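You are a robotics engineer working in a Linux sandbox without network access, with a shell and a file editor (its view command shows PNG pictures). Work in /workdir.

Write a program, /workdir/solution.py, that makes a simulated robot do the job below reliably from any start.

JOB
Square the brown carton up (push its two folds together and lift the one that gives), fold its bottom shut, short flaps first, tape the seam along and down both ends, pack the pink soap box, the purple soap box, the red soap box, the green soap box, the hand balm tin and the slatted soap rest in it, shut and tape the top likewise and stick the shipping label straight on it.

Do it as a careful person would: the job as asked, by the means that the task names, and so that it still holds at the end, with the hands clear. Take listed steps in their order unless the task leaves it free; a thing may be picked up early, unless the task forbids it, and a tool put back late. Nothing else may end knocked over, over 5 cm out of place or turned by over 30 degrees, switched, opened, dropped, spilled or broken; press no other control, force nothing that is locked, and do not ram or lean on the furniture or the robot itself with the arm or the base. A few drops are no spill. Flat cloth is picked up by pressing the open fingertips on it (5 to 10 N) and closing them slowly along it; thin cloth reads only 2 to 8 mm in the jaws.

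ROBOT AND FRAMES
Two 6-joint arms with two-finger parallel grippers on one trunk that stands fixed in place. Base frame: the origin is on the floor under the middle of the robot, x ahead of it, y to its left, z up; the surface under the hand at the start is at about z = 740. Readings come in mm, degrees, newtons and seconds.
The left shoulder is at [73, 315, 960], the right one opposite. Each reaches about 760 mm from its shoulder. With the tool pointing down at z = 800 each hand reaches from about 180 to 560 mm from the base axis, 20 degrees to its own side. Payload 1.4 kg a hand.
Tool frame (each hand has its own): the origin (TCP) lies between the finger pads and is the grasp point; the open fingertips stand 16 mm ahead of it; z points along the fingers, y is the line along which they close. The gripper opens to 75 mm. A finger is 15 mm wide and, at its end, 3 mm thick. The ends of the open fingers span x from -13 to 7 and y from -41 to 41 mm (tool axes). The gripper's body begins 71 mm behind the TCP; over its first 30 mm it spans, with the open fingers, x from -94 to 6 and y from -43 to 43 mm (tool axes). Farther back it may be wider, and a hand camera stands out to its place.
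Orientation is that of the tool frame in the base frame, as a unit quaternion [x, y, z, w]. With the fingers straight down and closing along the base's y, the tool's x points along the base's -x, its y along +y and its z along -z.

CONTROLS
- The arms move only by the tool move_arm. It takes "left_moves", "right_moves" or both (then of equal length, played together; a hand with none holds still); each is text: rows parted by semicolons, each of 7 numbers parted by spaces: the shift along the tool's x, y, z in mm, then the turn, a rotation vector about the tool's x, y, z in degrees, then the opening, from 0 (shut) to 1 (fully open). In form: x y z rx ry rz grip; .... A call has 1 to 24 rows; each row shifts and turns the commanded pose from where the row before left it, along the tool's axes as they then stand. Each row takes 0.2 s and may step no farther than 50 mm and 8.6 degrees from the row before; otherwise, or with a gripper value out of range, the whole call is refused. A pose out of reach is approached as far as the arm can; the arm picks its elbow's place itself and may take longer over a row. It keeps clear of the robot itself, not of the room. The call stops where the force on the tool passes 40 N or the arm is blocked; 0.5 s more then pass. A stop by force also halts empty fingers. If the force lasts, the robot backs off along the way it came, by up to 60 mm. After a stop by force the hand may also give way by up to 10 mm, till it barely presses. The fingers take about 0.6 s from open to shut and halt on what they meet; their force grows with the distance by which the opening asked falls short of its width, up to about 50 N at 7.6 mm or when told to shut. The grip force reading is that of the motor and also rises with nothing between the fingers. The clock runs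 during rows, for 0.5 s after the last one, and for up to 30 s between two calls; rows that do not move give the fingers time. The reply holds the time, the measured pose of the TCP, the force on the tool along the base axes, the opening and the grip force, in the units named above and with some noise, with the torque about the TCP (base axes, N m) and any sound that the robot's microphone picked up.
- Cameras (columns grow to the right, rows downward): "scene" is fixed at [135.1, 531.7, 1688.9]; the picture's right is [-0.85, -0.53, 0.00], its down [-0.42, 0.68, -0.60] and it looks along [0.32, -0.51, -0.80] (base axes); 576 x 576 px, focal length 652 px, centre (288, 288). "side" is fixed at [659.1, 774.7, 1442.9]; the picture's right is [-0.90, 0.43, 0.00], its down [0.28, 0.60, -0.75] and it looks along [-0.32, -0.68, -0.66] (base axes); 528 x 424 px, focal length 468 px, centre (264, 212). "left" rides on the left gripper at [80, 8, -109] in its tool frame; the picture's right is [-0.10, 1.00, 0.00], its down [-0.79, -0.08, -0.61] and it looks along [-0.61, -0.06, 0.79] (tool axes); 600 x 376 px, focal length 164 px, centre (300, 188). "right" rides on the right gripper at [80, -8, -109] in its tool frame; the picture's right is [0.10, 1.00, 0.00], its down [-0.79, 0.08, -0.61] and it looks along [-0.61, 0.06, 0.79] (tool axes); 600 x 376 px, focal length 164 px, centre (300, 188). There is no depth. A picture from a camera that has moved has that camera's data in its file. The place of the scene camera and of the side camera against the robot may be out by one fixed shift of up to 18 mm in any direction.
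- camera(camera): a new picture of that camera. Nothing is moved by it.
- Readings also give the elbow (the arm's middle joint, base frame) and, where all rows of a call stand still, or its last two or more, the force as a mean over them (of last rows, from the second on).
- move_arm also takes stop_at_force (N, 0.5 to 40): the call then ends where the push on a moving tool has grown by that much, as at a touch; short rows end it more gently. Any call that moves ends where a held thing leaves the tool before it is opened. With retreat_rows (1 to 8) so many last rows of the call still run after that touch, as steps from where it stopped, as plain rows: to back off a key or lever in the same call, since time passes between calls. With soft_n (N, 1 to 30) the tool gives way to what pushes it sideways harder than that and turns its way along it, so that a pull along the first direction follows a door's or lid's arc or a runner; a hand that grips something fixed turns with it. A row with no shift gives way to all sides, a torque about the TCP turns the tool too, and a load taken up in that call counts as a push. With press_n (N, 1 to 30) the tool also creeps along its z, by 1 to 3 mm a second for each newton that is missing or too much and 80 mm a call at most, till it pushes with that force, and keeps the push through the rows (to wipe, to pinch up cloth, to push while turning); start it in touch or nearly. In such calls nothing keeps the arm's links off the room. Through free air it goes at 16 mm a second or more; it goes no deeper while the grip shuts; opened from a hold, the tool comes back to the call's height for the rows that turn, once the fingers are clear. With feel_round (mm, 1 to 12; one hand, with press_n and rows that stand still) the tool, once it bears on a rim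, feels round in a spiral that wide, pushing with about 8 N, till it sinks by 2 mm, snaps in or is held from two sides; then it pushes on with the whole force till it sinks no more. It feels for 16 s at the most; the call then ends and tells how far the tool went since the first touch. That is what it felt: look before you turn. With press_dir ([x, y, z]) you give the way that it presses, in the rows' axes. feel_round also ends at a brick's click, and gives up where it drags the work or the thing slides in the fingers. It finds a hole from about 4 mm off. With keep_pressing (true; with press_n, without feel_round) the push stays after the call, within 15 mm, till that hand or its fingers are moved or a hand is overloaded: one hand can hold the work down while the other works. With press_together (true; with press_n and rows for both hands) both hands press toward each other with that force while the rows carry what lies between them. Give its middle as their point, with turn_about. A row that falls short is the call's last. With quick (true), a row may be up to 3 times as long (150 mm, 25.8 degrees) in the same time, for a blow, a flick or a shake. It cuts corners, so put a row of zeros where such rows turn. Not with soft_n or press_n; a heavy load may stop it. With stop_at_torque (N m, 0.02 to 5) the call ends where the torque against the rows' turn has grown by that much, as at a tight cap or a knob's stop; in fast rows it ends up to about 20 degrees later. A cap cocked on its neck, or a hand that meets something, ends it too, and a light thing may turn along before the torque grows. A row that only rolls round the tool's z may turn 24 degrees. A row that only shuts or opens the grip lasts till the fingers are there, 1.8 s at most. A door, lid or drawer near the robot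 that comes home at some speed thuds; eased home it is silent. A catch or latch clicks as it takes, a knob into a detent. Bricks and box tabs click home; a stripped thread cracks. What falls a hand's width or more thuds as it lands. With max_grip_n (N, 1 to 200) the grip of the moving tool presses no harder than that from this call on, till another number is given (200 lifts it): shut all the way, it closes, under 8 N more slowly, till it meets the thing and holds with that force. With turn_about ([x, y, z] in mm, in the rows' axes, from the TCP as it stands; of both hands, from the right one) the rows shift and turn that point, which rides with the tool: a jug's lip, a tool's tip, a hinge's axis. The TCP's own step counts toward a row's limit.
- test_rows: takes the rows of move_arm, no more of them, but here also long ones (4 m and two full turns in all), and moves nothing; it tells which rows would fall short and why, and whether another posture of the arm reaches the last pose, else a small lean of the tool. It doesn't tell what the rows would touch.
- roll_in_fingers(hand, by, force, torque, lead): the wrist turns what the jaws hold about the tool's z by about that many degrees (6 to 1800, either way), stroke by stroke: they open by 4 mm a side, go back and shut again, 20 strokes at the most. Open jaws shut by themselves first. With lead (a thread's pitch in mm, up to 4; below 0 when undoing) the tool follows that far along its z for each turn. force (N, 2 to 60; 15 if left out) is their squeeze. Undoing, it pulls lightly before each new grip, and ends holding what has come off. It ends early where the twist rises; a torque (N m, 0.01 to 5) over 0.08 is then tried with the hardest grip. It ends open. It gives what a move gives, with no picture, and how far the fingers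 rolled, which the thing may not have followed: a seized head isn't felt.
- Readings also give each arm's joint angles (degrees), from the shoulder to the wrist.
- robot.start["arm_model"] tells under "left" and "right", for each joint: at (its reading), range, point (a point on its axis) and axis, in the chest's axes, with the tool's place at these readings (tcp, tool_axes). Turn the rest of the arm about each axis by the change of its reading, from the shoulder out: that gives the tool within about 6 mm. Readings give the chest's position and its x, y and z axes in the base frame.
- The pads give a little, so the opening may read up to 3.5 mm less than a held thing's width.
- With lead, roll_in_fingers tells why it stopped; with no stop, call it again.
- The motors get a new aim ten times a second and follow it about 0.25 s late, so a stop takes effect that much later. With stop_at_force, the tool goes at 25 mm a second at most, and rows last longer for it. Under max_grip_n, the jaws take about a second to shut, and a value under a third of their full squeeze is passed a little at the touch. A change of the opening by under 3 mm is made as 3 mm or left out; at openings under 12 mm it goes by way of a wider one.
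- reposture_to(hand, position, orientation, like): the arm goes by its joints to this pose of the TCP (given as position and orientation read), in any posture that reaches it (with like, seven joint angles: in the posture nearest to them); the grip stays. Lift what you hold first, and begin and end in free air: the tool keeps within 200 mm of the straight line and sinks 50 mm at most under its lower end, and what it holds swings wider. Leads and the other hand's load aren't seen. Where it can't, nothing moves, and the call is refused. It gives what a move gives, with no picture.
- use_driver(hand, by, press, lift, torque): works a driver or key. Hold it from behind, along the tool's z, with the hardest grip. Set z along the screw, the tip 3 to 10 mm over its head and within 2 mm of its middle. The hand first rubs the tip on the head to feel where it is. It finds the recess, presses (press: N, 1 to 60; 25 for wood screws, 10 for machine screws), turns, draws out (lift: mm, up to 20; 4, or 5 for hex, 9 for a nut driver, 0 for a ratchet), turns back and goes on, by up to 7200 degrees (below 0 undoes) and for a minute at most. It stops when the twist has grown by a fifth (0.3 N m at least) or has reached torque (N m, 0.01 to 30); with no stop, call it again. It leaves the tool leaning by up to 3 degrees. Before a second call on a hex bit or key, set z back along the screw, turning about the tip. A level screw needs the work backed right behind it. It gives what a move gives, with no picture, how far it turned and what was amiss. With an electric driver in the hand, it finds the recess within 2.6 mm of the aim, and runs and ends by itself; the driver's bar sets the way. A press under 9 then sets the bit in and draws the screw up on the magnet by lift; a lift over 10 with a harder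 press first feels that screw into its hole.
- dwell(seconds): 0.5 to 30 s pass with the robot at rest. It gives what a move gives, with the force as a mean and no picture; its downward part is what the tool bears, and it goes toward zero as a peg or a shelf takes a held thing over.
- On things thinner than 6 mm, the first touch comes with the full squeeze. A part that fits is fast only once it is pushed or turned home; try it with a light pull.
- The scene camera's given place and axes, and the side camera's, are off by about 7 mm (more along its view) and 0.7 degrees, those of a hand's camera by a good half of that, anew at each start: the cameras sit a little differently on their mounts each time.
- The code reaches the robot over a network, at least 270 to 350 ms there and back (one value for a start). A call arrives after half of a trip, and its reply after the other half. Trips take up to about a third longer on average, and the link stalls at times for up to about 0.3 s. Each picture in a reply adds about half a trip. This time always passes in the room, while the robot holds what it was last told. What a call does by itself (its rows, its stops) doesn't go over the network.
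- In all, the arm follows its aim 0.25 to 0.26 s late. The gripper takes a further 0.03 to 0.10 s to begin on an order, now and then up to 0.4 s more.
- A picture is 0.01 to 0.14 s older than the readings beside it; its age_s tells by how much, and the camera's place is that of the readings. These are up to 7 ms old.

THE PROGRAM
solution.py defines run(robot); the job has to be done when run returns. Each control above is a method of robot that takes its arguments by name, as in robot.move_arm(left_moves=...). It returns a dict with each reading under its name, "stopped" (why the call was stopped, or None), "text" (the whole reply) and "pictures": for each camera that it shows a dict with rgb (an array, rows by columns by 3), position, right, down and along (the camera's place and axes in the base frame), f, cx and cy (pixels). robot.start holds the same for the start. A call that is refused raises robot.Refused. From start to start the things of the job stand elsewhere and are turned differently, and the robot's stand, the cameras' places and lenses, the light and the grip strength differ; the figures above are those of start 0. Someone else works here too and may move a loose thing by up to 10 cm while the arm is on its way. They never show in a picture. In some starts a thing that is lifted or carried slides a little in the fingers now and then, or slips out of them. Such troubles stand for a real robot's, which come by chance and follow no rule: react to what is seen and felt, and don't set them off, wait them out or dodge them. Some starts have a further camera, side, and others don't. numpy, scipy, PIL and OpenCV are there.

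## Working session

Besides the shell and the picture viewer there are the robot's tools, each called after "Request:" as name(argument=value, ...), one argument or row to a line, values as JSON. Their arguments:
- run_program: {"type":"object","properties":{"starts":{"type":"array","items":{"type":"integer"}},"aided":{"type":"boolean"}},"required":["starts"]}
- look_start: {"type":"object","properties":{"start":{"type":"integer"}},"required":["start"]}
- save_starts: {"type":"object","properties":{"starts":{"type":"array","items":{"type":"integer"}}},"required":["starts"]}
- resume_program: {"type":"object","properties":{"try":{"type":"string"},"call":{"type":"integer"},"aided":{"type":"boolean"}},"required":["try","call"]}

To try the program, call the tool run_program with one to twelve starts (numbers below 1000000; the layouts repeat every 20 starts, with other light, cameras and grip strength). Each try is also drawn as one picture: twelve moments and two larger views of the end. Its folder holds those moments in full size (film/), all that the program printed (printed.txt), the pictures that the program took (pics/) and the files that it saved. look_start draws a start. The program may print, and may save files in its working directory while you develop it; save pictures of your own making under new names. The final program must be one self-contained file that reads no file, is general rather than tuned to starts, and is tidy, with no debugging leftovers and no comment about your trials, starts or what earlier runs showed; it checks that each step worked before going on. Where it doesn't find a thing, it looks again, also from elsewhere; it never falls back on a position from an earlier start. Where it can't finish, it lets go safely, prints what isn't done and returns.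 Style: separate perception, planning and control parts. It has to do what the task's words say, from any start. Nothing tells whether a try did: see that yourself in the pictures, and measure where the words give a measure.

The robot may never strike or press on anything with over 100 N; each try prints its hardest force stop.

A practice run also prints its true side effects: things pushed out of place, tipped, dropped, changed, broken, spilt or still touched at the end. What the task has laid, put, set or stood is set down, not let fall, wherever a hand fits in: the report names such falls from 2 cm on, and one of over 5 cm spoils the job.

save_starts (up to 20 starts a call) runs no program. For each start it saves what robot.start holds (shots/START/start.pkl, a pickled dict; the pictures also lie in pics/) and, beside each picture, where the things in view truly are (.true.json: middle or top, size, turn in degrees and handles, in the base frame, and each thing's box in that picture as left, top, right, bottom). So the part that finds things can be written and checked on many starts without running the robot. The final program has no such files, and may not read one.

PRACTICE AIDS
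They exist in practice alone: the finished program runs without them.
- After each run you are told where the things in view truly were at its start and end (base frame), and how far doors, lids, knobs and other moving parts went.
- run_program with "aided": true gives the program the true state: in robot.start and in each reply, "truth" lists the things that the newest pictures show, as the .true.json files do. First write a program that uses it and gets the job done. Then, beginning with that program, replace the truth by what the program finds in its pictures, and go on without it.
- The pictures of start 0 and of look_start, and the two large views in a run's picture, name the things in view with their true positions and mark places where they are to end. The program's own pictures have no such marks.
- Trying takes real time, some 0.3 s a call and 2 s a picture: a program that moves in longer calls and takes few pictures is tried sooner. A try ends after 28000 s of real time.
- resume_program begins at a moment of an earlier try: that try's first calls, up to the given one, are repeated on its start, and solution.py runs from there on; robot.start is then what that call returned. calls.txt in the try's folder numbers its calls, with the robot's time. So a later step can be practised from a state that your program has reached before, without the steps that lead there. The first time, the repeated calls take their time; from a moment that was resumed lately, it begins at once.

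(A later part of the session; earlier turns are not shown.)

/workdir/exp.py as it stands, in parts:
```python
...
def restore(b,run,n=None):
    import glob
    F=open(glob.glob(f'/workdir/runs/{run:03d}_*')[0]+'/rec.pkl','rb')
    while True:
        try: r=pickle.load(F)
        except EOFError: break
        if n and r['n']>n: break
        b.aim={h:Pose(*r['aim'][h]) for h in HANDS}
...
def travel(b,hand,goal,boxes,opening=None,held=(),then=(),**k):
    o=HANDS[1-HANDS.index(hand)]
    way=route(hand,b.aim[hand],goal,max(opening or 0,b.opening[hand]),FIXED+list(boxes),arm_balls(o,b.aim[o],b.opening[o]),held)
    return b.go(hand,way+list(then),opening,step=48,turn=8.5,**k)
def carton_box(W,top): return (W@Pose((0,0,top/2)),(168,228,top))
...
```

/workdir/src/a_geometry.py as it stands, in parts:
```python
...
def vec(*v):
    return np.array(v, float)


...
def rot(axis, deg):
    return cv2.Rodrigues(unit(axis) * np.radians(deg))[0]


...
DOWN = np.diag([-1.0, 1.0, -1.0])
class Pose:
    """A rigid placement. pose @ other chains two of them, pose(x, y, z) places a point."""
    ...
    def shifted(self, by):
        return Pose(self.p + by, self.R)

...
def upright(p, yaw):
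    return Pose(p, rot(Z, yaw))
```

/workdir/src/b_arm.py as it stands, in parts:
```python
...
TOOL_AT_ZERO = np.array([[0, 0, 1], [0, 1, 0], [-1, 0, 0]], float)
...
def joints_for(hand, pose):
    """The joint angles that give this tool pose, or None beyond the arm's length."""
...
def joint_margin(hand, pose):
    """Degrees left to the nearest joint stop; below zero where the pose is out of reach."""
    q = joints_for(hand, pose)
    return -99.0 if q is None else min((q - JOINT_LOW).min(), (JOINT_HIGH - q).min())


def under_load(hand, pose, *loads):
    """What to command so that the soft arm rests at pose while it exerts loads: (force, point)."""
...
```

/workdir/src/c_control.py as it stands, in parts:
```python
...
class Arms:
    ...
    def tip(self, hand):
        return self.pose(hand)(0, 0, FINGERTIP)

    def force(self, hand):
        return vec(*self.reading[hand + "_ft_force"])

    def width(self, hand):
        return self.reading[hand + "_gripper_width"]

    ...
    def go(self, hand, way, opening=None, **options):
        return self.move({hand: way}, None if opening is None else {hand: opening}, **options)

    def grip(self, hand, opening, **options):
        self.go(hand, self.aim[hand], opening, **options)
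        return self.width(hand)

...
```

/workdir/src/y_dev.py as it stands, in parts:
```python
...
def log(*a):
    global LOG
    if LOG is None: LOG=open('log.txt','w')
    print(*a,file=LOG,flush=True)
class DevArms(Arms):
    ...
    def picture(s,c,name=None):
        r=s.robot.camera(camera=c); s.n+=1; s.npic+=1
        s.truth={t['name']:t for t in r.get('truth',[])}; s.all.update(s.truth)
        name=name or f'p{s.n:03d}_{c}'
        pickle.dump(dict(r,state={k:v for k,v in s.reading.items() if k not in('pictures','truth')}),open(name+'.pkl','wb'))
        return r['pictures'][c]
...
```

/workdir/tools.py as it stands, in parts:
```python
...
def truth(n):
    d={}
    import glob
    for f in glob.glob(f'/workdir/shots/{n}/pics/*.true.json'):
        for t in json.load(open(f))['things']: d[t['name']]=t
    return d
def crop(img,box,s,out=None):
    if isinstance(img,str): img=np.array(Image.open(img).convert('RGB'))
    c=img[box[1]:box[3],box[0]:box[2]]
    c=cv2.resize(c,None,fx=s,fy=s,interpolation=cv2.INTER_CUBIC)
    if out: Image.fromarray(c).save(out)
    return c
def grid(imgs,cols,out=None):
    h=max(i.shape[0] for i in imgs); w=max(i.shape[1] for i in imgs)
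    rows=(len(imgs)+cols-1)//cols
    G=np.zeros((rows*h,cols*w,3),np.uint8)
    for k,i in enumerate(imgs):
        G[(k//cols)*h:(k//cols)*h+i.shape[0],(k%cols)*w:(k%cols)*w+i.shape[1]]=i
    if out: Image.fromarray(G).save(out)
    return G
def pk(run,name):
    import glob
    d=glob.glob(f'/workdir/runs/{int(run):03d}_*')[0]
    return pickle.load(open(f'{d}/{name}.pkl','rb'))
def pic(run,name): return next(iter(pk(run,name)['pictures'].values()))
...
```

```bash
cd /workdir; ./lg | cut -c1-300; python3 -c "
from tools import *
import cv2,pickle
im=lambda n:pic(59,n)['rgb']
a=cv2.resize(im('a')[200:360,195:355],(480,480),interpolation=cv2.INTER_CUBIC)
b=cv2.resize(im('l0')[90:220,225:355],(480,480),interpolation=cv2.INTER_CUBIC)
grid([a,b,im('n2'),im('n3')[100:]],2,'tmp/a.png')"
```

```text
/workdir/runs/059_start3
[3] t1 read [ -0.5 -127.8 73. ] F [ 0.4 -3.8 -3.5] true roller [ -1.1 -127.3 64.
 TEXT[4] ['heard: rip']
[5] t2 read [ 0.4 -121.1 75.2] F [ 1.2 -8.4 -3.8] true roller [ -1.7 -126.8 65.
 TEXT[6] ['heard: rip']
38 [ 1.3 -121.1 80.2]
33 [ 1.6 -121.4 84.6]
28 [ 1.8 -121.5 89.9]
23 [ 1.8 -121.2 95.2]
 TEXT[10] ['heard: rip']
[11] t3 read [ 4. -120.3 119.6] F [-0.8 1.2 -4.3] true roller [ 2.3 -125. 110.
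 TEXT[13] ['heard: rip']
 TEXT[14] ['heard: rip']
 TEXT[18] ['heard: rip, rip, rip, rip']
[19] t8 read [ 2. 107. 126.6] F [ 0.2 -0.9 4.1] true roller [ -3. 85.8 120.5] 
 TEXT[20] ['heard: rip']
[21] t9 read [ 3.7 141.1 120.3] F [-0.2 0.6 -1.4] true roller [ -5.4 126.6 103.4] 
[23] ta read [ -4.7 153.4 111.7] F [-3.3 -0.8 -5. ] true roller [ -8.8 133.2 102.5] 
[25] tb read [ -3. 148.6 99. ] F [ 0.6 -0.5 -2.6] true roller [ -6.3 127.3 91.2] 
 TEXT[26] ['heard: rip']
[27] tc read [ -4.4 143.7 89.6] F [ 0.7 4.5 -3.3] true roller [ -5.9 125.9 82.5] 
[29] d30 read [ -3.5 144.1 79.2] F [-2.1 3. -3.5] true roller [ -4.1 126.1 72.7] 
 TEXT[30] ['heard: rip']
[31] d38 read [ -3.6 144.2 70.8] F [ 0.5 3.9 -2.3] true roller [ -5.1 126.1 65. ] 
[33] d44 read [ -3.1 144.5 65.4] F [-0.7 4.3 -2.2] true roller [ -5.1 126.1 59. ] 
 TEXT[34] ['heard: snap, rip']
[35] d50 read [ -3.3 144.3 59.7] F [-1.1 6.4 -1.1] true roller [ -3.8 127.7 52.3] 
 TEXT[36] ['heard: snap']
[37] tf read [ 1.6 144. 68.2] F [-3. 3.4 -7.3] true roller [ -3.4 130.9 56.1] 
[39] tg read [-190. 169.3 127.2] F [ 0.4 1.7 -2.4] true roller [-193.6 162.7 116.
 gun {'centre': [381.0, -374.0, 780.0], 'yaw': -84.0, 'tilt': 0, 'handles': [[354.0, -282.0, 780.0]]}
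[ -8.6 10.9 114.6 54.5 0. 75.4] [ 11.4 11.2 118.4 52.1 -14.9 -83.4]
 [50] carton a p=[427. -26.6 792.3] yaw=65.4 th=-90 roll=-0 res=1 BTF=90 FTF=90 LTF=90 LW=90 RTF=90
 gun {'centre': [508.0, -322.0, 780.0], 'yaw': -4.0, 'tilt': 0, 'handles': [[413.0, -333.0, 780.0]]}
{'name': 'shipping label', 'centre': [521.0, -464.0, 826.0], 'size': [76.0, 114.0, 0.0], 'yaw': -95.0, 'tilt': 0, 'foot_top_z': [825.0, 827.0]} {'name': 'label feeder', 'centre': [547.0, -466.0, 788.0], 'size': [120.0, 118.0, 75.0], 'yaw': 
```

View /workdir/tmp/a.png

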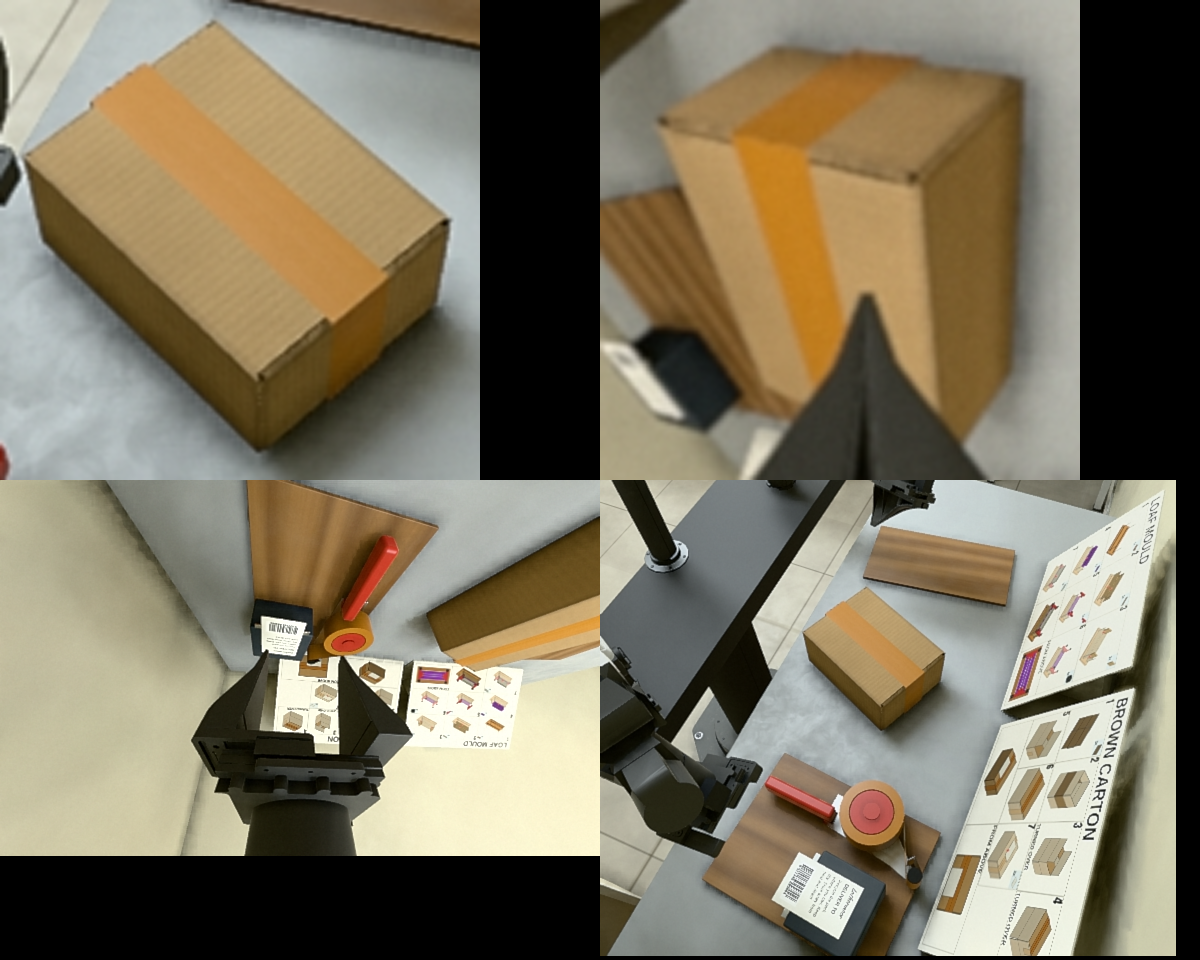

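```bash
cd /workdir
python3 -c "
from tools import *
from PIL import Image
f=np.array(Image.open('runs/059_start3/film.png').convert('RGB'))[600:]
p=pic(59,'n3')
# rectify sheet
src=np.float32([[400,333],[534,308],[489,576+40],[317,576-8]])
im=p['rgb']
a=crop(np.ascontiguousarray(np.rot90(im[300:576,310:545],1)),(0,0,276,235),2.6)
grid([f,a],1,'tmp/a.png')
r=pk(59,'n3'); print([t for t in r['truth'] if 'label' in t['name'] or 'inside' in t['name'] or t['name']=='brown carton'])"
```

```text
[{'name': 'brown carton', 'centre': [461.0, 48.0, 792.0], 'size': [220.0, 101.0, 4.0], 'yaw': -25.0, 'tilt': 90, 'foot_top_z': [742.0, 843.0]}, {'name': 'shipping label', 'centre': [521.0, -464.0, 826.0], 'size': [76.0, 114.0, 0.0], 'yaw': -95.0, 'tilt': 0, 'foot_top_z': [825.0, 827.0]}, {'name': 'label feeder', 'centre': [547.0, -466.0, 788.0], 'size': [120.0, 118.0, 75.0], 'yaw': -95.0, 'tilt': 0, 'foot_top_z': [751.0, 826.0]}]
```

View /workdir/tmp/a.png

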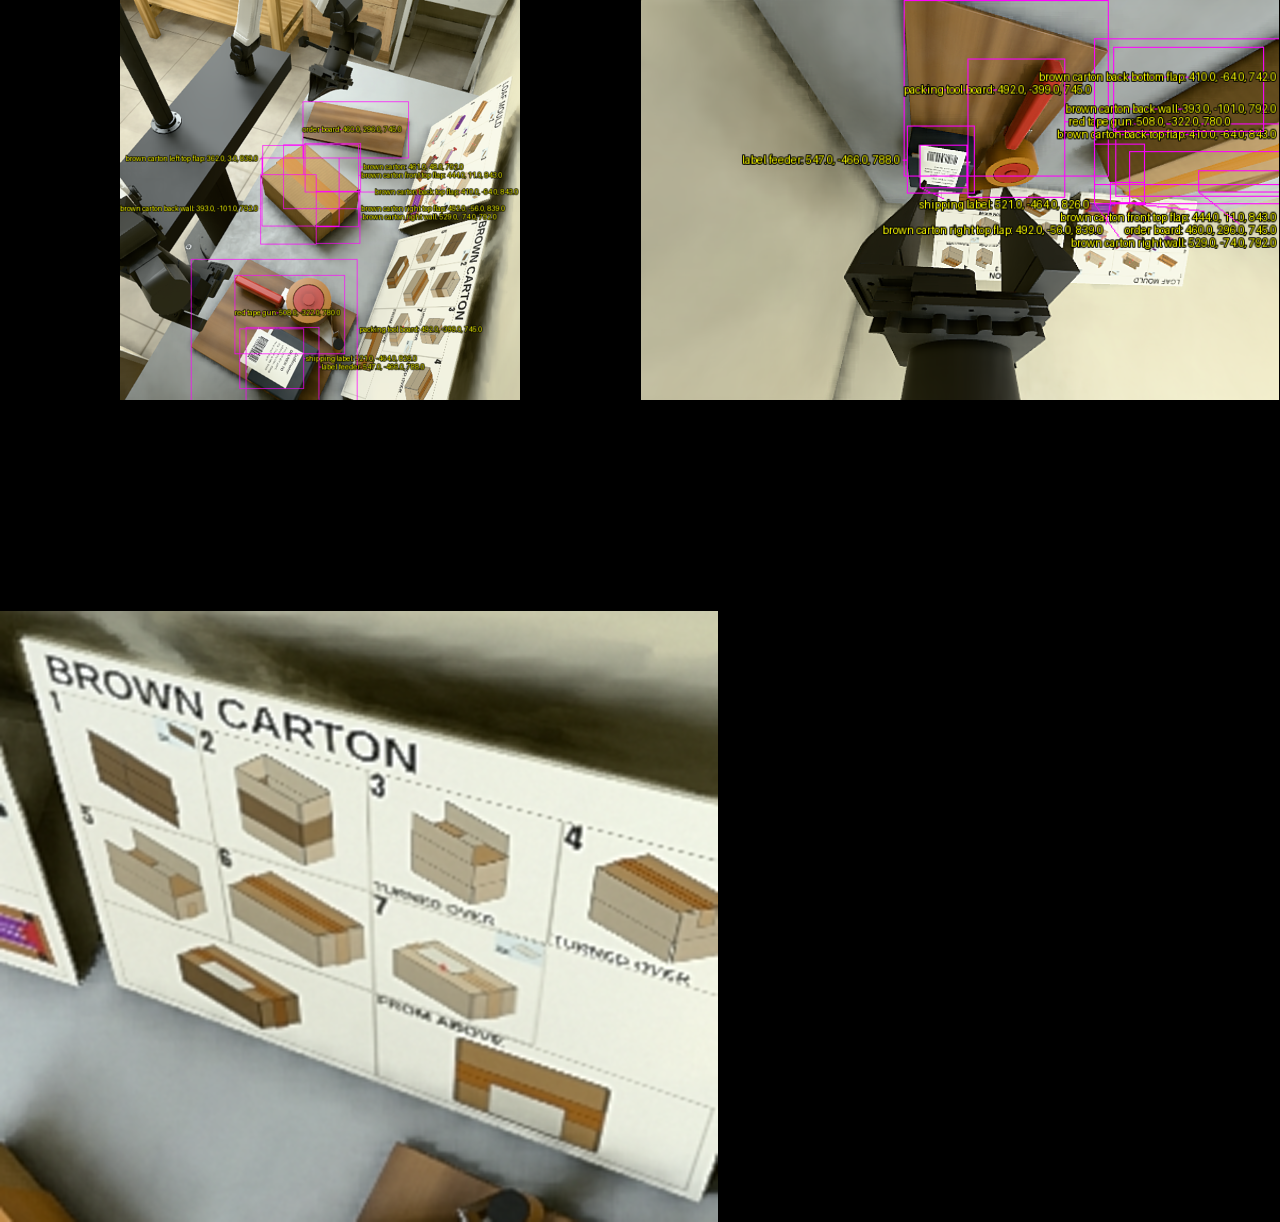

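```bash
cd /workdir; cat base.py; cat > tmp/g13.py <<'EOF'
exec(open('/workdir/base.py').read())
from tools import truth
def pinch(L,tilt,fin,d=18,skew=0):
    # L: label frame, x along its length away from the robot
    R=rot(Z,skew)@rot(Y,tilt)@rot(X,fin*90)@TOOL_AT_ZERO
    return L@Pose(vec(-57+d,0,0)-R@vec(-3,0,16),R)
for tilt in (0,15,25,35):
  for fin in (1,-1):
    ms=[]
    for n in range(20):
        t=truth(n).get('shipping label')
        if not t: ms.append(999); continue
        L=upright(t['centre'],t['yaw']+90); P=pinch(L,tilt,fin)
        ms.append(round(min(joint_margin('right',P.shifted(-L.R[:,0]*d+Z*u)) for d,u in((0,0),(45,0),(30,40)))))
    print('pick',tilt,fin,ms)
    for psi in (50,65,80,95):
        W=upright((427,-27,740),psi)
        print('    place',psi,[joints_for('right',pinch(W@upright((x,0,112),-90),tilt,fin)) for x in (-30,30)])
for n in range(20):
    T=truth(n); print(n,[ (T[k]['centre'],T[k]['yaw']) for k in ('shipping label','label feeder','red tape gun','packing tool board') if k in T])
EOF
python3 tmp/g13.py | sed 's/array//g'
```

```text
import sys; sys.path.insert(0,'/workdir')
for f in ('a_geometry','b_arm','c_control'): exec(open(f'/workdir/src/{f}.py').read())
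np.set_printoptions(precision=1,suppress=True,linewidth=250)
pick 0 1 [-48, -24, -39, -34, -71, -68, -22, -29, -7, -34, -25, -17, -40, -18, -49, -47, -52, -65, -21, -39]
    place 50 [([  67.1,   76.9,   68.6, -235.5,  -72.9,  -90. ]), None]
    place 65 [([  65.6,   67.6,   92.1, -249.6,  -89.4,  -90. ]), ([  65.6,   76.9,   68.5, -235.4,  -89.4,  -90. ])]
    place 80 [([  60.4,   57.7,  145.1, -112.8,  -70.4,   90. ]), ([ 63.9,  57.1, 132.3, -99.4, -73.9,  90. ])]
    place 95 [([  50.1,   60.7,  152.9, -123.6,  -45.1,   90. ]), ([  58.7,   57.4,  143.7, -111.1,  -53.7,   90. ])]
pick 0 -1 [-59, -39, -63, -46, -84, -82, -43, -53, -23, -54, -37, -29, -59, -36, -76, -57, -81, -90, -39, -54]
    place 50 [None, None]
    place 65 [([  65.5,   81.9,   57.1, -228.9,  -89.5,   90. ]), None]
    place 80 [([ 64.9,  57.7, 127.2, -94.9, -74.9, -90. ]), ([ 67.,  61., 112., -83., -77., -90.])]
    place 95 [([  61.1,   57. ,  139.8, -106.7,  -56.1,  -90. ]), ([ 66.6,  57.6, 127.8, -95.4, -61.6, -90. ])]
pick 15 1 [-14, 12, 12, 0, -38, -35, 15, 19, 29, 10, 9, 15, 0, 26, 2, -13, 1, -22, 23, -3]
    place 50 [([  66.3,   57.3,   83.7,   85.3,  -68. , -131.6]), ([  64.1,   68.9,   58.5,   94.9,  -69.5, -135.8])]
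    place 65 [([ 64.6,  36.2, 120.1,  22.2, -75. , 178.4]), ([ 64.6,  45. , 102.2,  31.4, -75. , 178.6])]
    place 80 [([ 59.2,  30.6, 147.9, -51.5, -64.6, 124.3]), ([ 62.9,  35.1, 132.8, -35.7, -67.4, 130. ])]
    place 95 [([ 49.1,  34.7, 158.3, -82.5, -42.2, 104.1]), ([ 57.7,  34.9, 147.6, -68.7, -50.2, 108.7])]
pick 15 -1 [-28, -5, -17, -14, -62, -58, -28, -7, 7, -16, -5, 2, -24, 6, -37, -27, -43, -70, 3, -21]
    place 50 [([ 63.5,  75.4,  44.8, 100.8, -70. ,  42.8]), None]
    place 65 [([ 64.7,  48.6,  94.9,  35.2, -75. ,  -1.3]), ([ 64.7,  60.2,  71.4,  47.2, -75. ,  -1.1])]
    place 80 [([ 63.9,  37.3, 126.9, -30.2, -68.1, -48.1]), ([ 66.2,  44.5, 109.5, -15.7, -69.7, -43.5])]
    place 95 [([ 60.2,  35.7, 143.2, -63.8, -52.5, -69.6]), ([ 65.7,  39.3, 130. , -50.6, -57.4, -65.3])]
pick 25 1 [15, 35, 23, 25, 0, 2, 25, 28, 35, 26, 34, 38, 21, 35, 15, 15, 13, 4, 37, 21]
    place 50 [([  64.7,   47.6,   90.9,   70. ,  -61.2, -148.1]), ([  62.8,   58.7,   68.7,   77.9,  -62.1, -151.8])]
    place 65 [([ 62.7,  30.5, 120.4,  24.2, -64.9, 174.6]), ([ 63.1,  40.2, 102.6,  33. , -64.9, 175.4])]
    place 80 [([ 57.2,  21. , 143.9, -24.6, -56.7, 135.1]), ([ 61.1,  28.7, 128.3, -11.7, -59. , 141. ])]
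    place 95 [([ 47.3,  19.9, 155.7, -53.4, -37.6, 111.1]), ([ 56. ,  24. , 144.5, -42. , -44.8, 117.6])]
pick 25 -1 [3, 12, -3, 13, -22, -19, -34, -17, -2, 7, 15, 15, 7, -1, -2, 4, -5, -29, 1, 9]
    place 50 [([ 62.2,  64.1,  57.9,  82.3, -62.4,  27. ]), None]
    place 65 [([ 63.2,  44.1,  95.3,  36.7, -64.9,  -4.3]), ([ 63.4,  56.2,  71.9,  48.5, -65. ,  -3.8])]
    place 80 [([ 62.2,  31.7, 122.2,  -7.1, -59.7, -37.2]), ([ 64.7,  40.8, 104.3,   5.5, -61. , -32.8])]
    place 95 [([ 58.5,  26. , 139.8, -37.7, -46.8, -60.2]), ([ 64.2,  32.1, 126. , -25.8, -51.1, -54.7])]
pick 35 1 [19, 40, 28, 31, 5, 6, 35, 37, 43, 31, 40, 48, 25, 44, 19, 20, 17, 8, 44, 26]
    place 50 [([  62.4,   40.4,   95.5,   61.2,  -53.1, -159. ]), ([  60.8,   51.8,   74.2,   68.9,  -53.6, -161.7])]
    place 65 [([ 60. ,  25.9, 119.6,  27.4, -54.7, 171.3]), ([ 60.7,  36.4, 101.8,  35.8, -54.8, 172.6])]
    place 80 [([ 54.3,  15.7, 138.7,  -6.1, -47.6, 140. ]), ([ 58.6,  25. , 123.4,   4.1, -49.7, 145.7])]
    place 95 [([ 45. ,  11.4, 149.7, -28.7, -31.8, 115.7]), ([ 53.7,  18. , 138.5, -19.9, -38. , 123.1])]
pick 35 -1 [13, 9, -7, 17, -2, 0, -35, -21, -8, 2, 12, 12, 10, -6, -2, 13, -4, -5, -4, 15]
    place 50 [([ 60.2,  56.9,  64.4,  72.9, -53.7,  17.5]), None]
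    place 65 [([ 61. ,  40.5,  94.5,  39.3, -54.8,  -7. ]), ([ 61.5,  53.2,  70.9,  50.8, -54.8,  -6.1])]
    place 80 [([ 59.9,  28.5, 117.3,   8. , -50.3, -32.6]), ([ 62.7,  38.7,  99.2,  19.1, -51.4, -28.5])]
    place 95 [([ 56.3,  20.6, 133.9, -16.4, -39.7, -54.4]), ([ 62.1,  28.4, 120. ,  -6.2, -43.4, -48.5])]
0 [([484.0, -468.0, 826.0], -102.0)]
1 [([536.0, -460.0, 826.0], -87.0)]
2 [([428.0, -465.0, 826.0], -86.0)]
3 [([521.0, -464.0, 826.0], -95.0)]
4 [([450.0, -354.0, 826.0], -90.0)]
5 [([440.0, -424.0, 826.0], -100.0)]
6 [([429.0, -464.0, 826.0], -72.0)]
7 [([429.0, -467.0, 826.0], -79.0)]
8 [([544.0, -510.0, 826.0], -79.0)]
9 [([478.0, -448.0, 826.0], -85.0)]
10 [([542.0, -474.0, 826.0], -91.0)]
11 [([589.0, -420.0, 826.0], -83.0)]
12 [([470.0, -470.0, 826.0], -93.0)]
13 [([509.0, -478.0, 826.0], -80.0)]
14 [([373.0, -521.0, 826.0], -101.0)]
15 [([489.0, -464.0, 826.0], -101.0)]
16 [([374.0, -492.0, 826.0], -97.0)]
17 [([399.0, -460.0, 826.0], -100.0)]
18 [([503.0, -480.0, 826.0], -82.0)]
19 [([496.0, -463.0, 826.0], -95.0)]
```

```bash
cd /workdir; cat > tmp/g13.py <<'EOF'
exec(open('/workdir/base.py').read())
from tools import truth
def pinch(L,tilt,fin,d=18,skew=0):
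    R=rot(Y,tilt)@rot(Z,skew)@rot(X,fin*90)@TOOL_AT_ZERO
    return L@Pose(vec(-57+d,0,0)-R@vec(-3,0,16),R)
for tilt in (15,20,25,30):
  for fin in (1,-1):
   for skew in (-40,-25,-10,0,15,30,45):
    ms=[]
    for n in range(20):
        t=truth(n).get('shipping label')
        L=upright(t['centre'],t['yaw']+90); P=pinch(L,tilt,fin,skew=skew)
        ms.append(round(min(joint_margin('right',P.shifted(-L.R[:,0]*d+Z*u)) for d,u in((0,0),(30,10),(20,50)))))
    pl=[round(joint_margin('right',pinch(upright((427,-27,740),psi)@upright((-30,0,112),-90),tilt,fin,skew=skew))) for psi in (55,65,75,90,110)]
    if min(ms)>-25 and max(pl[:3])>0: print(tilt,fin,skew,ms,pl)
EOF
python3 tmp/g13.py | sed 's/array//g'
```

```text
15 1 15 [8, 27, 15, 20, -4, -2, 12, 13, 17, 20, 30, 32, 24, 17, 16, 9, 15, 10, 18, 19] [-44, -12, 4, -7, -7]
25 1 30 [26, 21, 20, 24, 24, 24, 3, 19, 19, 20, 23, 23, 20, 19, 19, 26, 19, 20, 19, 23] [-19, -5, 4, 7, 22]
25 -1 -10 [10, 17, 2, 15, -5, -3, -10, 0, 6, 9, 19, 19, 6, 8, -10, 10, -17, -21, 10, 10] [-11, 19, 23, 28, 31]
30 1 30 [29, 25, 24, 28, 27, 27, 6, 21, 18, 24, 26, 26, 24, 24, 24, 29, 24, 24, 24, 26] [-24, -10, 1, 14, 26]
30 -1 -25 [20, 21, 2, 25, 9, 10, 1, 2, 10, 11, 23, 22, 13, 12, -3, 21, -10, 0, 13, 19] [-99, -99, 6, 25, 33]
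30 -1 -10 [14, 16, 3, 21, 1, 2, -14, -3, 3, 11, 18, 18, 10, 5, -3, 15, -6, -5, 7, 15] [-5, 21, 28, 32, 34]
```

```bash
cd /workdir; cat >> lib1.py <<'EOF'
def pinch(L,tilt,fin=1,d=18,skew=0):
    R=rot(Y,tilt)@rot(Z,skew)@rot(X,fin*90)@TOOL_AT_ZERO
    return L@Pose(vec(-57+d,0,0)-R@vec(-3,0,16),R)
EOF
cat > exp0.py <<'EOF'
def run(robot):
    b=DevArms(robot); b.verbose=False; b.opening={'left':0,'right':65}
    W=upright((426.9,-26.5,740),65.4); top=108
    L=upright((521,-464,826),-5); boxes=[carton_box(W,110),(upright((508,-322,780),-4),(310,125,60)),(upright((540,-466,788),-5),(140,120,80))]
    def st(n,*more):
        b.picture('scene',n); t=b.truth.get('shipping label',{}); log(f'[{b.n}]',n,'tip',b.tip('right'),'F',b.force('right'),b.width('right'),[t.get(k) for k in('centre','size','yaw','tilt','foot_top_z')])
        for c in more: b.picture(c,n+c[0])
    travel(b,'right',pinch(L,25,d=-25),boxes,36); st('a','right')
    b.go('right',pinch(L,25),step=10); st('b','right')
    b.grip('right',0); st('c','right')
    b.go('right',pinch(L.shifted(Z*10),25,d=10),step=5); st('d','right')
    b.go('right',pinch(L.shifted(Z*30),25,d=-20),step=10); st('e','right')
    b.go('right',pinch(L.shifted(Z*90),25,d=-40),step=20); st('f','right')
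    M=W@upright((0,0,top),-20)
    travel(b,'right',pinch(M.shifted(Z*90),25),boxes,0,held=np.array([(0,0,40,40),(0,0,80,40)])); st('g','right','side')
    for z in (50,35,20,10,5): b.go('right',pinch(M.shifted(Z*z),25),step=8); st(f'z{z}','right')
EOF
cat lib1.py exp0.py > exp.py; ./mk; python3 dry.py 59 | grep -v tip | tail
```

```text
   route right trials 1 short 0 ends 21 21
min arm gap (204, 839.2) min joint margin (19, 828.4) time 841.6
```

Request:
resume_program(
  try="059_start3",
  call=500,
  aided=true,
)

```text
start 3: the program ran to its end; ended at 867 s after 37 calls; force stops 0; side effects: pk tools was pushed out of place; pk label is still touched; picture: runs/060_start3/film.png
truly, at the start (base frame, mm): pink soap box middle [342.0, 325.0, 766.0], turned -79.0 degrees; brown carton inside top [344.0, 58.0, 823.0], turned -88.0 degrees; purple soap box middle [355.0, 236.0, 766.0], turned -81.0 degrees; red soap box middle [454.0, 340.0, 766.0], turned -83.0 degrees; green soap box middle [467.0, 251.0, 766.0], turned -85.0 degrees; hand balm tin middle [553.0, 356.0, 763.0], turned -82.0 degrees; slatted soap rest middle [581.0, 267.0, 760.0], turned 8.0 degrees; shipping label middle [521.0, -464.0, 826.0], turned -95.0 degrees; brown carton back bottom flap middle [302.0, -103.0, 751.0], turned to 0.0 degrees (shut 90.0, open 0.0); brown carton back wall middle [394.0, -100.0, 751.0], turned to 178.0 degrees (shut 90.0, open 0.0); brown carton front bottom flap middle [297.0, 57.0, 742.0], turned to 0.0 degrees (shut 90.0, open 0.0); brown carton left bottom flap middle [300.0, 87.0, 748.0], turned to 0.0 degrees (shut 90.0, open 0.0); brown carton right wall middle [395.0, -130.0, 745.0], turned to 2.0 degrees (shut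 90.0, open 0.0); order board middle [460.0, 296.0, 745.0], turned -82.0 degrees; brown carton left wall middle [388.0, 90.0, 748.0], turned to 2.0 degrees (shut 90.0, open 0.0); brown carton back top flap middle [485.0, -97.0, 751.0], turned to 0.0 degrees (shut 90.0, open 0.0)
truly, at the end (base frame, mm): brown carton middle [463.0, 51.0, 792.0], turned -24.0 degrees; shipping label middle [436.0, -39.0, 853.0], turned -44.0 degrees; brown carton back top flap middle [412.0, -61.0, 843.0], turned to 90.2 degrees (shut 90.0, open 0.0); brown carton back wall middle [396.0, -98.0, 792.0], turned to 90.1 degrees (shut 90.0, open 0.0); brown carton left top flap middle [365.0, 6.0, 839.0], turned to 89.9 degrees (shut 90.0, open 0.0); brown carton front top flap middle [446.0, 14.0, 843.0], turned to 90.2 degrees (shut 90.0, open 0.0); brown carton right top flap middle [494.0, -53.0, 839.0], turned to 89.9 degrees (shut 90.0, open 0.0); brown carton left wall middle [328.0, 23.0, 792.0], turned to 89.9 degrees (shut 90.0, open 0.0); brown carton right wall middle [531.0, -70.0, 792.0], turned to 89.9 degrees (shut 90.0, open 0.0); red tape gun middle [433.0, -301.0, 781.0], turned -20.0 degrees; order board middle [460.0, 296.0, 745.0], turned -82.0 degrees; packing tool board middle [407.0, -368.0, 746.0], turned -112.0 degrees; label feeder middle [397.0, -475.0, 788.0], turned -100.0 degrees; carton leaflet middle [792.0, -265.0, 873.0], turned -92.0 degrees
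truly, parts that move: brown carton back bottom flap turns from 90 (shut) to 0 (open) degrees: 0 at the start, 0 to 0 on the way, 0 at the end; brown carton back wall turns from 90 (shut) to 0 (open) degrees: 178 at the start, 90.1 to 178 on the way, 90.1 at the end; brown carton front bottom flap turns from 90 (shut) to 0 (open) degrees: 0 at the start, 0 to 0 on the way, 0 at the end; brown carton left bottom flap turns from 90 (shut) to 0 (open) degrees: 0 at the start, 0 to 89.7 on the way, 89.7 at the end; brown carton right wall turns from 90 (shut) to 0 (open) degrees: 2 at the start, 2 to 89.9 on the way, 89.9 at the end; brown carton left wall turns from 90 (shut) to 0 (open) degrees: 2 at the start, 2 to 89.9 on the way, 89.9 at the end; brown carton back top flap turns from 90 (shut) to 0 (open) degrees: 0 at the start, 0 to 90.3 on the way, 90.2 at the end; brown carton left top flap turns from 90 (shut) to 0 (open) degrees: 90 at the start, 89.9 to 90 on the way, 89.9 at the end
```

```bash
cd /workdir; ./lg | cut -c1-300; ./sh ar br cr dr er fr gr z20r z5r c=3 s=1.3 box=130,20,470,270
```

```text
/workdir/runs/060_start3
[2] a tip [ 440.1 -455.6 825.8] F [-0.1 0.1 0.5] 36.3 [[521.0, -464.0, 826.0], [76.0, 114.0, 0.0], -95.0, 0, [825.0, 827.0]]
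[5] b tip [ 482.2 -457.9 827.5] F [-0.7 0. 1.5] 36.3 [[521.0, -464.0, 826.0], [76.0, 114.0, 0.0], -95.0, 0, [825.0, 827.0]]
[8] c tip [ 485.5 -458.1 837.2] F [-5.4 0.2 4.1] 6.2 [[519.0, -464.0, 841.0], [76.0, 114.0, 0.0], -95.0, 26, [826.0, 857.0]]
[11] d tip [ 477.4 -459.6 838.9] F [ 8.3 -1. -7.7] 6.4 [[508.0, -463.0, 849.0], [76.0, 114.0, 0.0], -96.0, 39, [826.0, 872.0]]
[14] e tip [ 440.1 -457.4 842.2] F [ 7.2 -0.3 -10.9] 6.6 [[470.0, -461.0, 850.0], [76.0, 114.0, 0.0], -97.0, 37, [828.0, 872.0]]
[17] f tip [ 410.5 -451.8 885.8] F [ 5.6 -3.4 -16.9] 3.1 [[444.0, -457.0, 861.0], [76.0, 114.0, 0.0], -96.0, 25, [831.0, 890.0]]
 route right trials 1 short 0 ends 21 21
[20] g tip [396.1 -53.7 939.2] F [ 1.4 0.6 -0.2] 0.2 [[426.0, -49.0, 902.0], [76.0, 114.0, 0.0], -44.0, 41, [868.0, 937.0]]
[24] z50 tip [396.6 -54.2 899. ] F [-0.4 0. 1.2] 0.2 [[430.0, -45.0, 871.0], [76.0, 114.0, 0.0], -44.0, 29, [845.0, 898.0]]
[27] z35 tip [396.4 -54.1 884.6] F [-1.9 -0.5 1.7] 0.2 [[432.0, -43.0, 864.0], [76.0, 114.0, 0.0], -44.0, 20, [845.0, 883.0]]
[30] z20 tip [397.3 -53.9 868.3] F [-1. -1.1 0.9] 0.2 [[434.0, -42.0, 856.0], [76.0, 114.0, 0.0], -44.0, 7, [844.0, 867.0]]
[33] z10 tip [397.3 -51.3 863.1] F [-2.4 -1.6 3.6] 0.2 [[435.0, -41.0, 853.0], [76.0, 114.0, 0.0], -44.0, 0, [845.0, 862.0]]
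[36] z5 tip [398.2 -50.5 862.6] F [-0.2 -1.9 5.2] 0.2 [[436.0, -39.0, 853.0], [76.0, 114.0, 0.0], -44.0, 0, [845.0, 861.0]]
```

View /workdir/tmp/a.png

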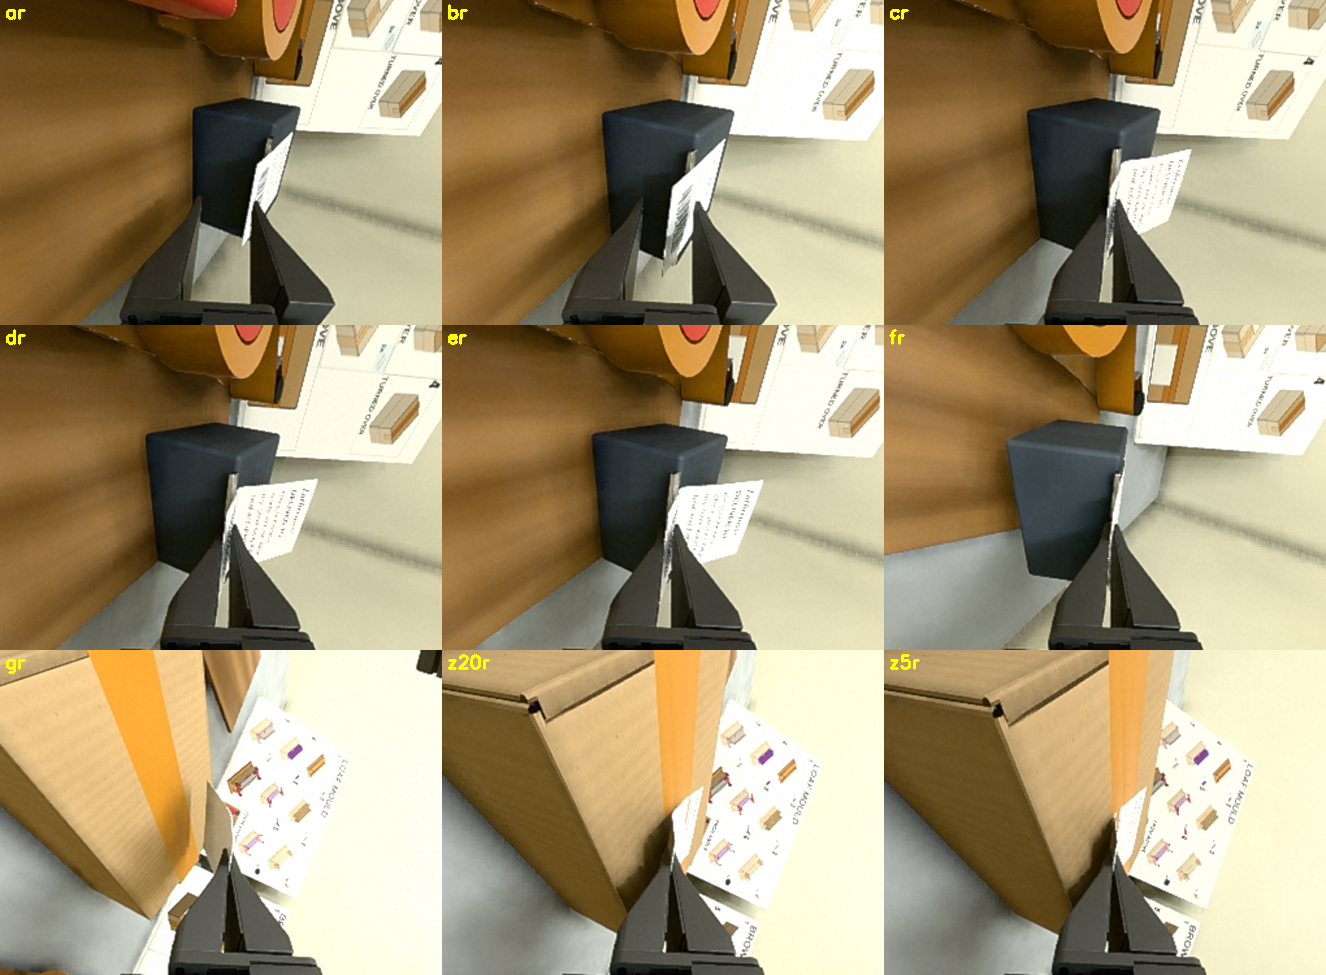

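```bash
cd /workdir
cat > exp0.py <<'EOF'
def run(robot):
    b=DevArms(robot); b.verbose=False; restore(b,60); b.opening={'left':0,'right':0}
    W=upright((429.5,-23.5,740),65.9); top=108
    M=upright((436,-39,848),46); boxes=[carton_box(W,110)]
    def st(n,*more):
        b.picture('scene',n); t=b.truth.get('shipping label',{}); log(f'[{b.n}]',n,'F',b.force('left'),b.force('right'),b.width('right'),[t.get(k) for k in('centre','yaw','tilt','foot_top_z')])
        for c in more: b.picture(c,n+c[0])
    def P(u,z,F=0,v=0):
        R=rot(Z,-60)@rot(Y,-25)@DOWN; p=M(u,v,z)
        return under_load('left',Pose(p-R@vec(7,0,16),R),(-F*Z,p))
    travel(b,'left',P(35,50),boxes,0); b.go('left',[P(35,0),P(35,0,8)],step=10); st('a','right')
    b.grip('right',14); st('b','right')
    A=b.aim['right']
    b.go('right',A.shifted(M.R@vec(-15,0,3)),step=5); st('c','right')
    b.go('right',A.shifted(M.R@vec(-40,0,10)),step=5); st('d','right')
    b.go('right',A.shifted(M.R@vec(-90,0,50)),step=20); st('e','right')
    b.go('left',[P(35,0),P(35,30)],step=15); st('f','left','right')
    b.go('left',[P(0,30),P(0,0),P(0,0,8),P(0,0),P(0,20),P(-40,20),P(-40,0),P(-40,0,8),P(-40,0),P(-40,60)],step=15); st('g','left','right')
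EOF
cat lib1.py exp0.py > exp.py; ./mk; python3 dry.py 60 | tail
```

```text
min arm gap (48, 875.6) min joint margin (8, 871.2) time 876.8
```

Request:
resume_program(
  try="060_start3",
  call=537,
  aided=true,
)

```text
start 3: the program ran to its end; ended at 894 s after 24 calls; force stops 0; side effects: pk tools was pushed out of place; picture: runs/061_start3/film.png
truly, at the start (base frame, mm): pink soap box middle [342.0, 325.0, 766.0], turned -79.0 degrees; brown carton inside top [344.0, 58.0, 823.0], turned -88.0 degrees; purple soap box middle [355.0, 236.0, 766.0], turned -81.0 degrees; red soap box middle [454.0, 340.0, 766.0], turned -83.0 degrees; green soap box middle [467.0, 251.0, 766.0], turned -85.0 degrees; hand balm tin middle [553.0, 356.0, 763.0], turned -82.0 degrees; slatted soap rest middle [581.0, 267.0, 760.0], turned 8.0 degrees; shipping label middle [521.0, -464.0, 826.0], turned -95.0 degrees; brown carton back bottom flap middle [302.0, -103.0, 751.0], turned to 0.0 degrees (shut 90.0, open 0.0); brown carton back wall middle [394.0, -100.0, 751.0], turned to 178.0 degrees (shut 90.0, open 0.0); brown carton front bottom flap middle [297.0, 57.0, 742.0], turned to 0.0 degrees (shut 90.0, open 0.0); brown carton left bottom flap middle [300.0, 87.0, 748.0], turned to 0.0 degrees (shut 90.0, open 0.0); brown carton right wall middle [395.0, -130.0, 745.0], turned to 2.0 degrees (shut 90.0, open 0.0); order board middle [460.0, 296.0, 745.0], turned -82.0 degrees; brown carton left wall middle [388.0, 90.0, 748.0], turned to 2.0 degrees (shut 90.0, open 0.0); brown carton back top flap middle [485.0, -97.0, 751.0], turned to 0.0 degrees (shut 90.0, open 0.0)
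truly, at the end (base frame, mm): brown carton middle [463.0, 51.0, 792.0], turned -25.0 degrees; shipping label middle [435.0, -40.0, 846.0], turned -44.0 degrees; brown carton back top flap middle [412.0, -61.0, 843.0], turned to 90.2 degrees (shut 90.0, open 0.0); brown carton front top flap middle [446.0, 14.0, 843.0], turned to 90.2 degrees (shut 90.0, open 0.0); brown carton right top flap middle [494.0, -53.0, 839.0], turned to 89.9 degrees (shut 90.0, open 0.0); brown carton left top flap middle [365.0, 6.0, 839.0], turned to 89.9 degrees (shut 90.0, open 0.0); brown carton back wall middle [395.0, -98.0, 792.0], turned to 90.1 degrees (shut 90.0, open 0.0); brown carton right wall middle [531.0, -70.0, 792.0], turned to 89.9 degrees (shut 90.0, open 0.0); brown carton left wall middle [328.0, 23.0, 792.0], turned to 89.9 degrees (shut 90.0, open 0.0); red tape gun middle [433.0, -301.0, 781.0], turned -20.0 degrees; packing tool board middle [407.0, -368.0, 746.0], turned -112.0 degrees; label feeder middle [397.0, -475.0, 788.0], turned -100.0 degrees; order board middle [460.0, 296.0, 745.0], turned -82.0 degrees; carton leaflet middle [792.0, -265.0, 873.0], turned -92.0 degrees
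truly, parts that move: brown carton back bottom flap turns from 90 (shut) to 0 (open) degrees: 0 at the start, 0 to 90 on the way, 90 at the end; brown carton back wall turns from 90 (shut) to 0 (open) degrees: 178 at the start, 90.1 to 178 on the way, 90.1 at the end; brown carton front bottom flap turns from 90 (shut) to 0 (open) degrees: 0 at the start, 0 to 0 on the way, 0 at the end; brown carton left bottom flap turns from 90 (shut) to 0 (open) degrees: 0 at the start, 0 to 0 on the way, 0 at the end; brown carton right wall turns from 90 (shut) to 0 (open) degrees: 2 at the start, 2 to 89.9 on the way, 89.9 at the end; brown carton left wall turns from 90 (shut) to 0 (open) degrees: 2 at the start, 2 to 89.9 on the way, 89.9 at the end; brown carton back top flap turns from 90 (shut) to 0 (open) degrees: 0 at the start, 0 to 90.2 on the way, 90.2 at the end; brown carton left top flap turns from 90 (shut) to 0 (open) degrees: 90 at the start, 89.9 to 90 on the way, 89.9 at the end
```

```bash
cd /workdir; ./lg | cut -c1-300; ./sh ar br cr dr er fr gr fl gl c=3 s=1.3 box=130,20,470,270
```

```text
/workdir/runs/061_start3
[3] a F [-0.1 -0.6 7.1] [ 1.3 -1.2 2.6] 0.2 [[436.0, -39.0, 853.0], -44.0, 0, [845.0, 861.0]]
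[6] b F [1. 0.3 7.6] [-1.9 -1. 4.3] 14.1 [[435.0, -40.0, 851.0], -44.0, 0, [845.0, 858.0]]
[9] c F [ 0.6 -0.8 8.7] [0.6 1.2 2.5] 14.3 [[435.0, -40.0, 848.0], -44.0, 0, [845.0, 852.0]]
[12] d F [ 0.3 -0.8 7.9] [ 1.2 0.6 -0.1] 14.3 [[435.0, -40.0, 846.0], -44.0, 0, [845.0, 848.0]]
[15] e F [ 0.3 -0.1 8. ] [ 1.8 1.2 -1.2] 14.3 [[435.0, -40.0, 846.0], -44.0, 0, [845.0, 847.0]]
[18] f F [-0.4 0.2 -0.8] [ 0.8 0.8 -0.7] 14.3 [[435.0, -40.0, 846.0], -44.0, 0, [845.0, 847.0]]
[22] g F [-1.3 1. -1.1] [ 1.4 1.2 -0.6] 14.3 [[435.0, -40.0, 846.0], -44.0, 0, [845.0, 847.0]]
```

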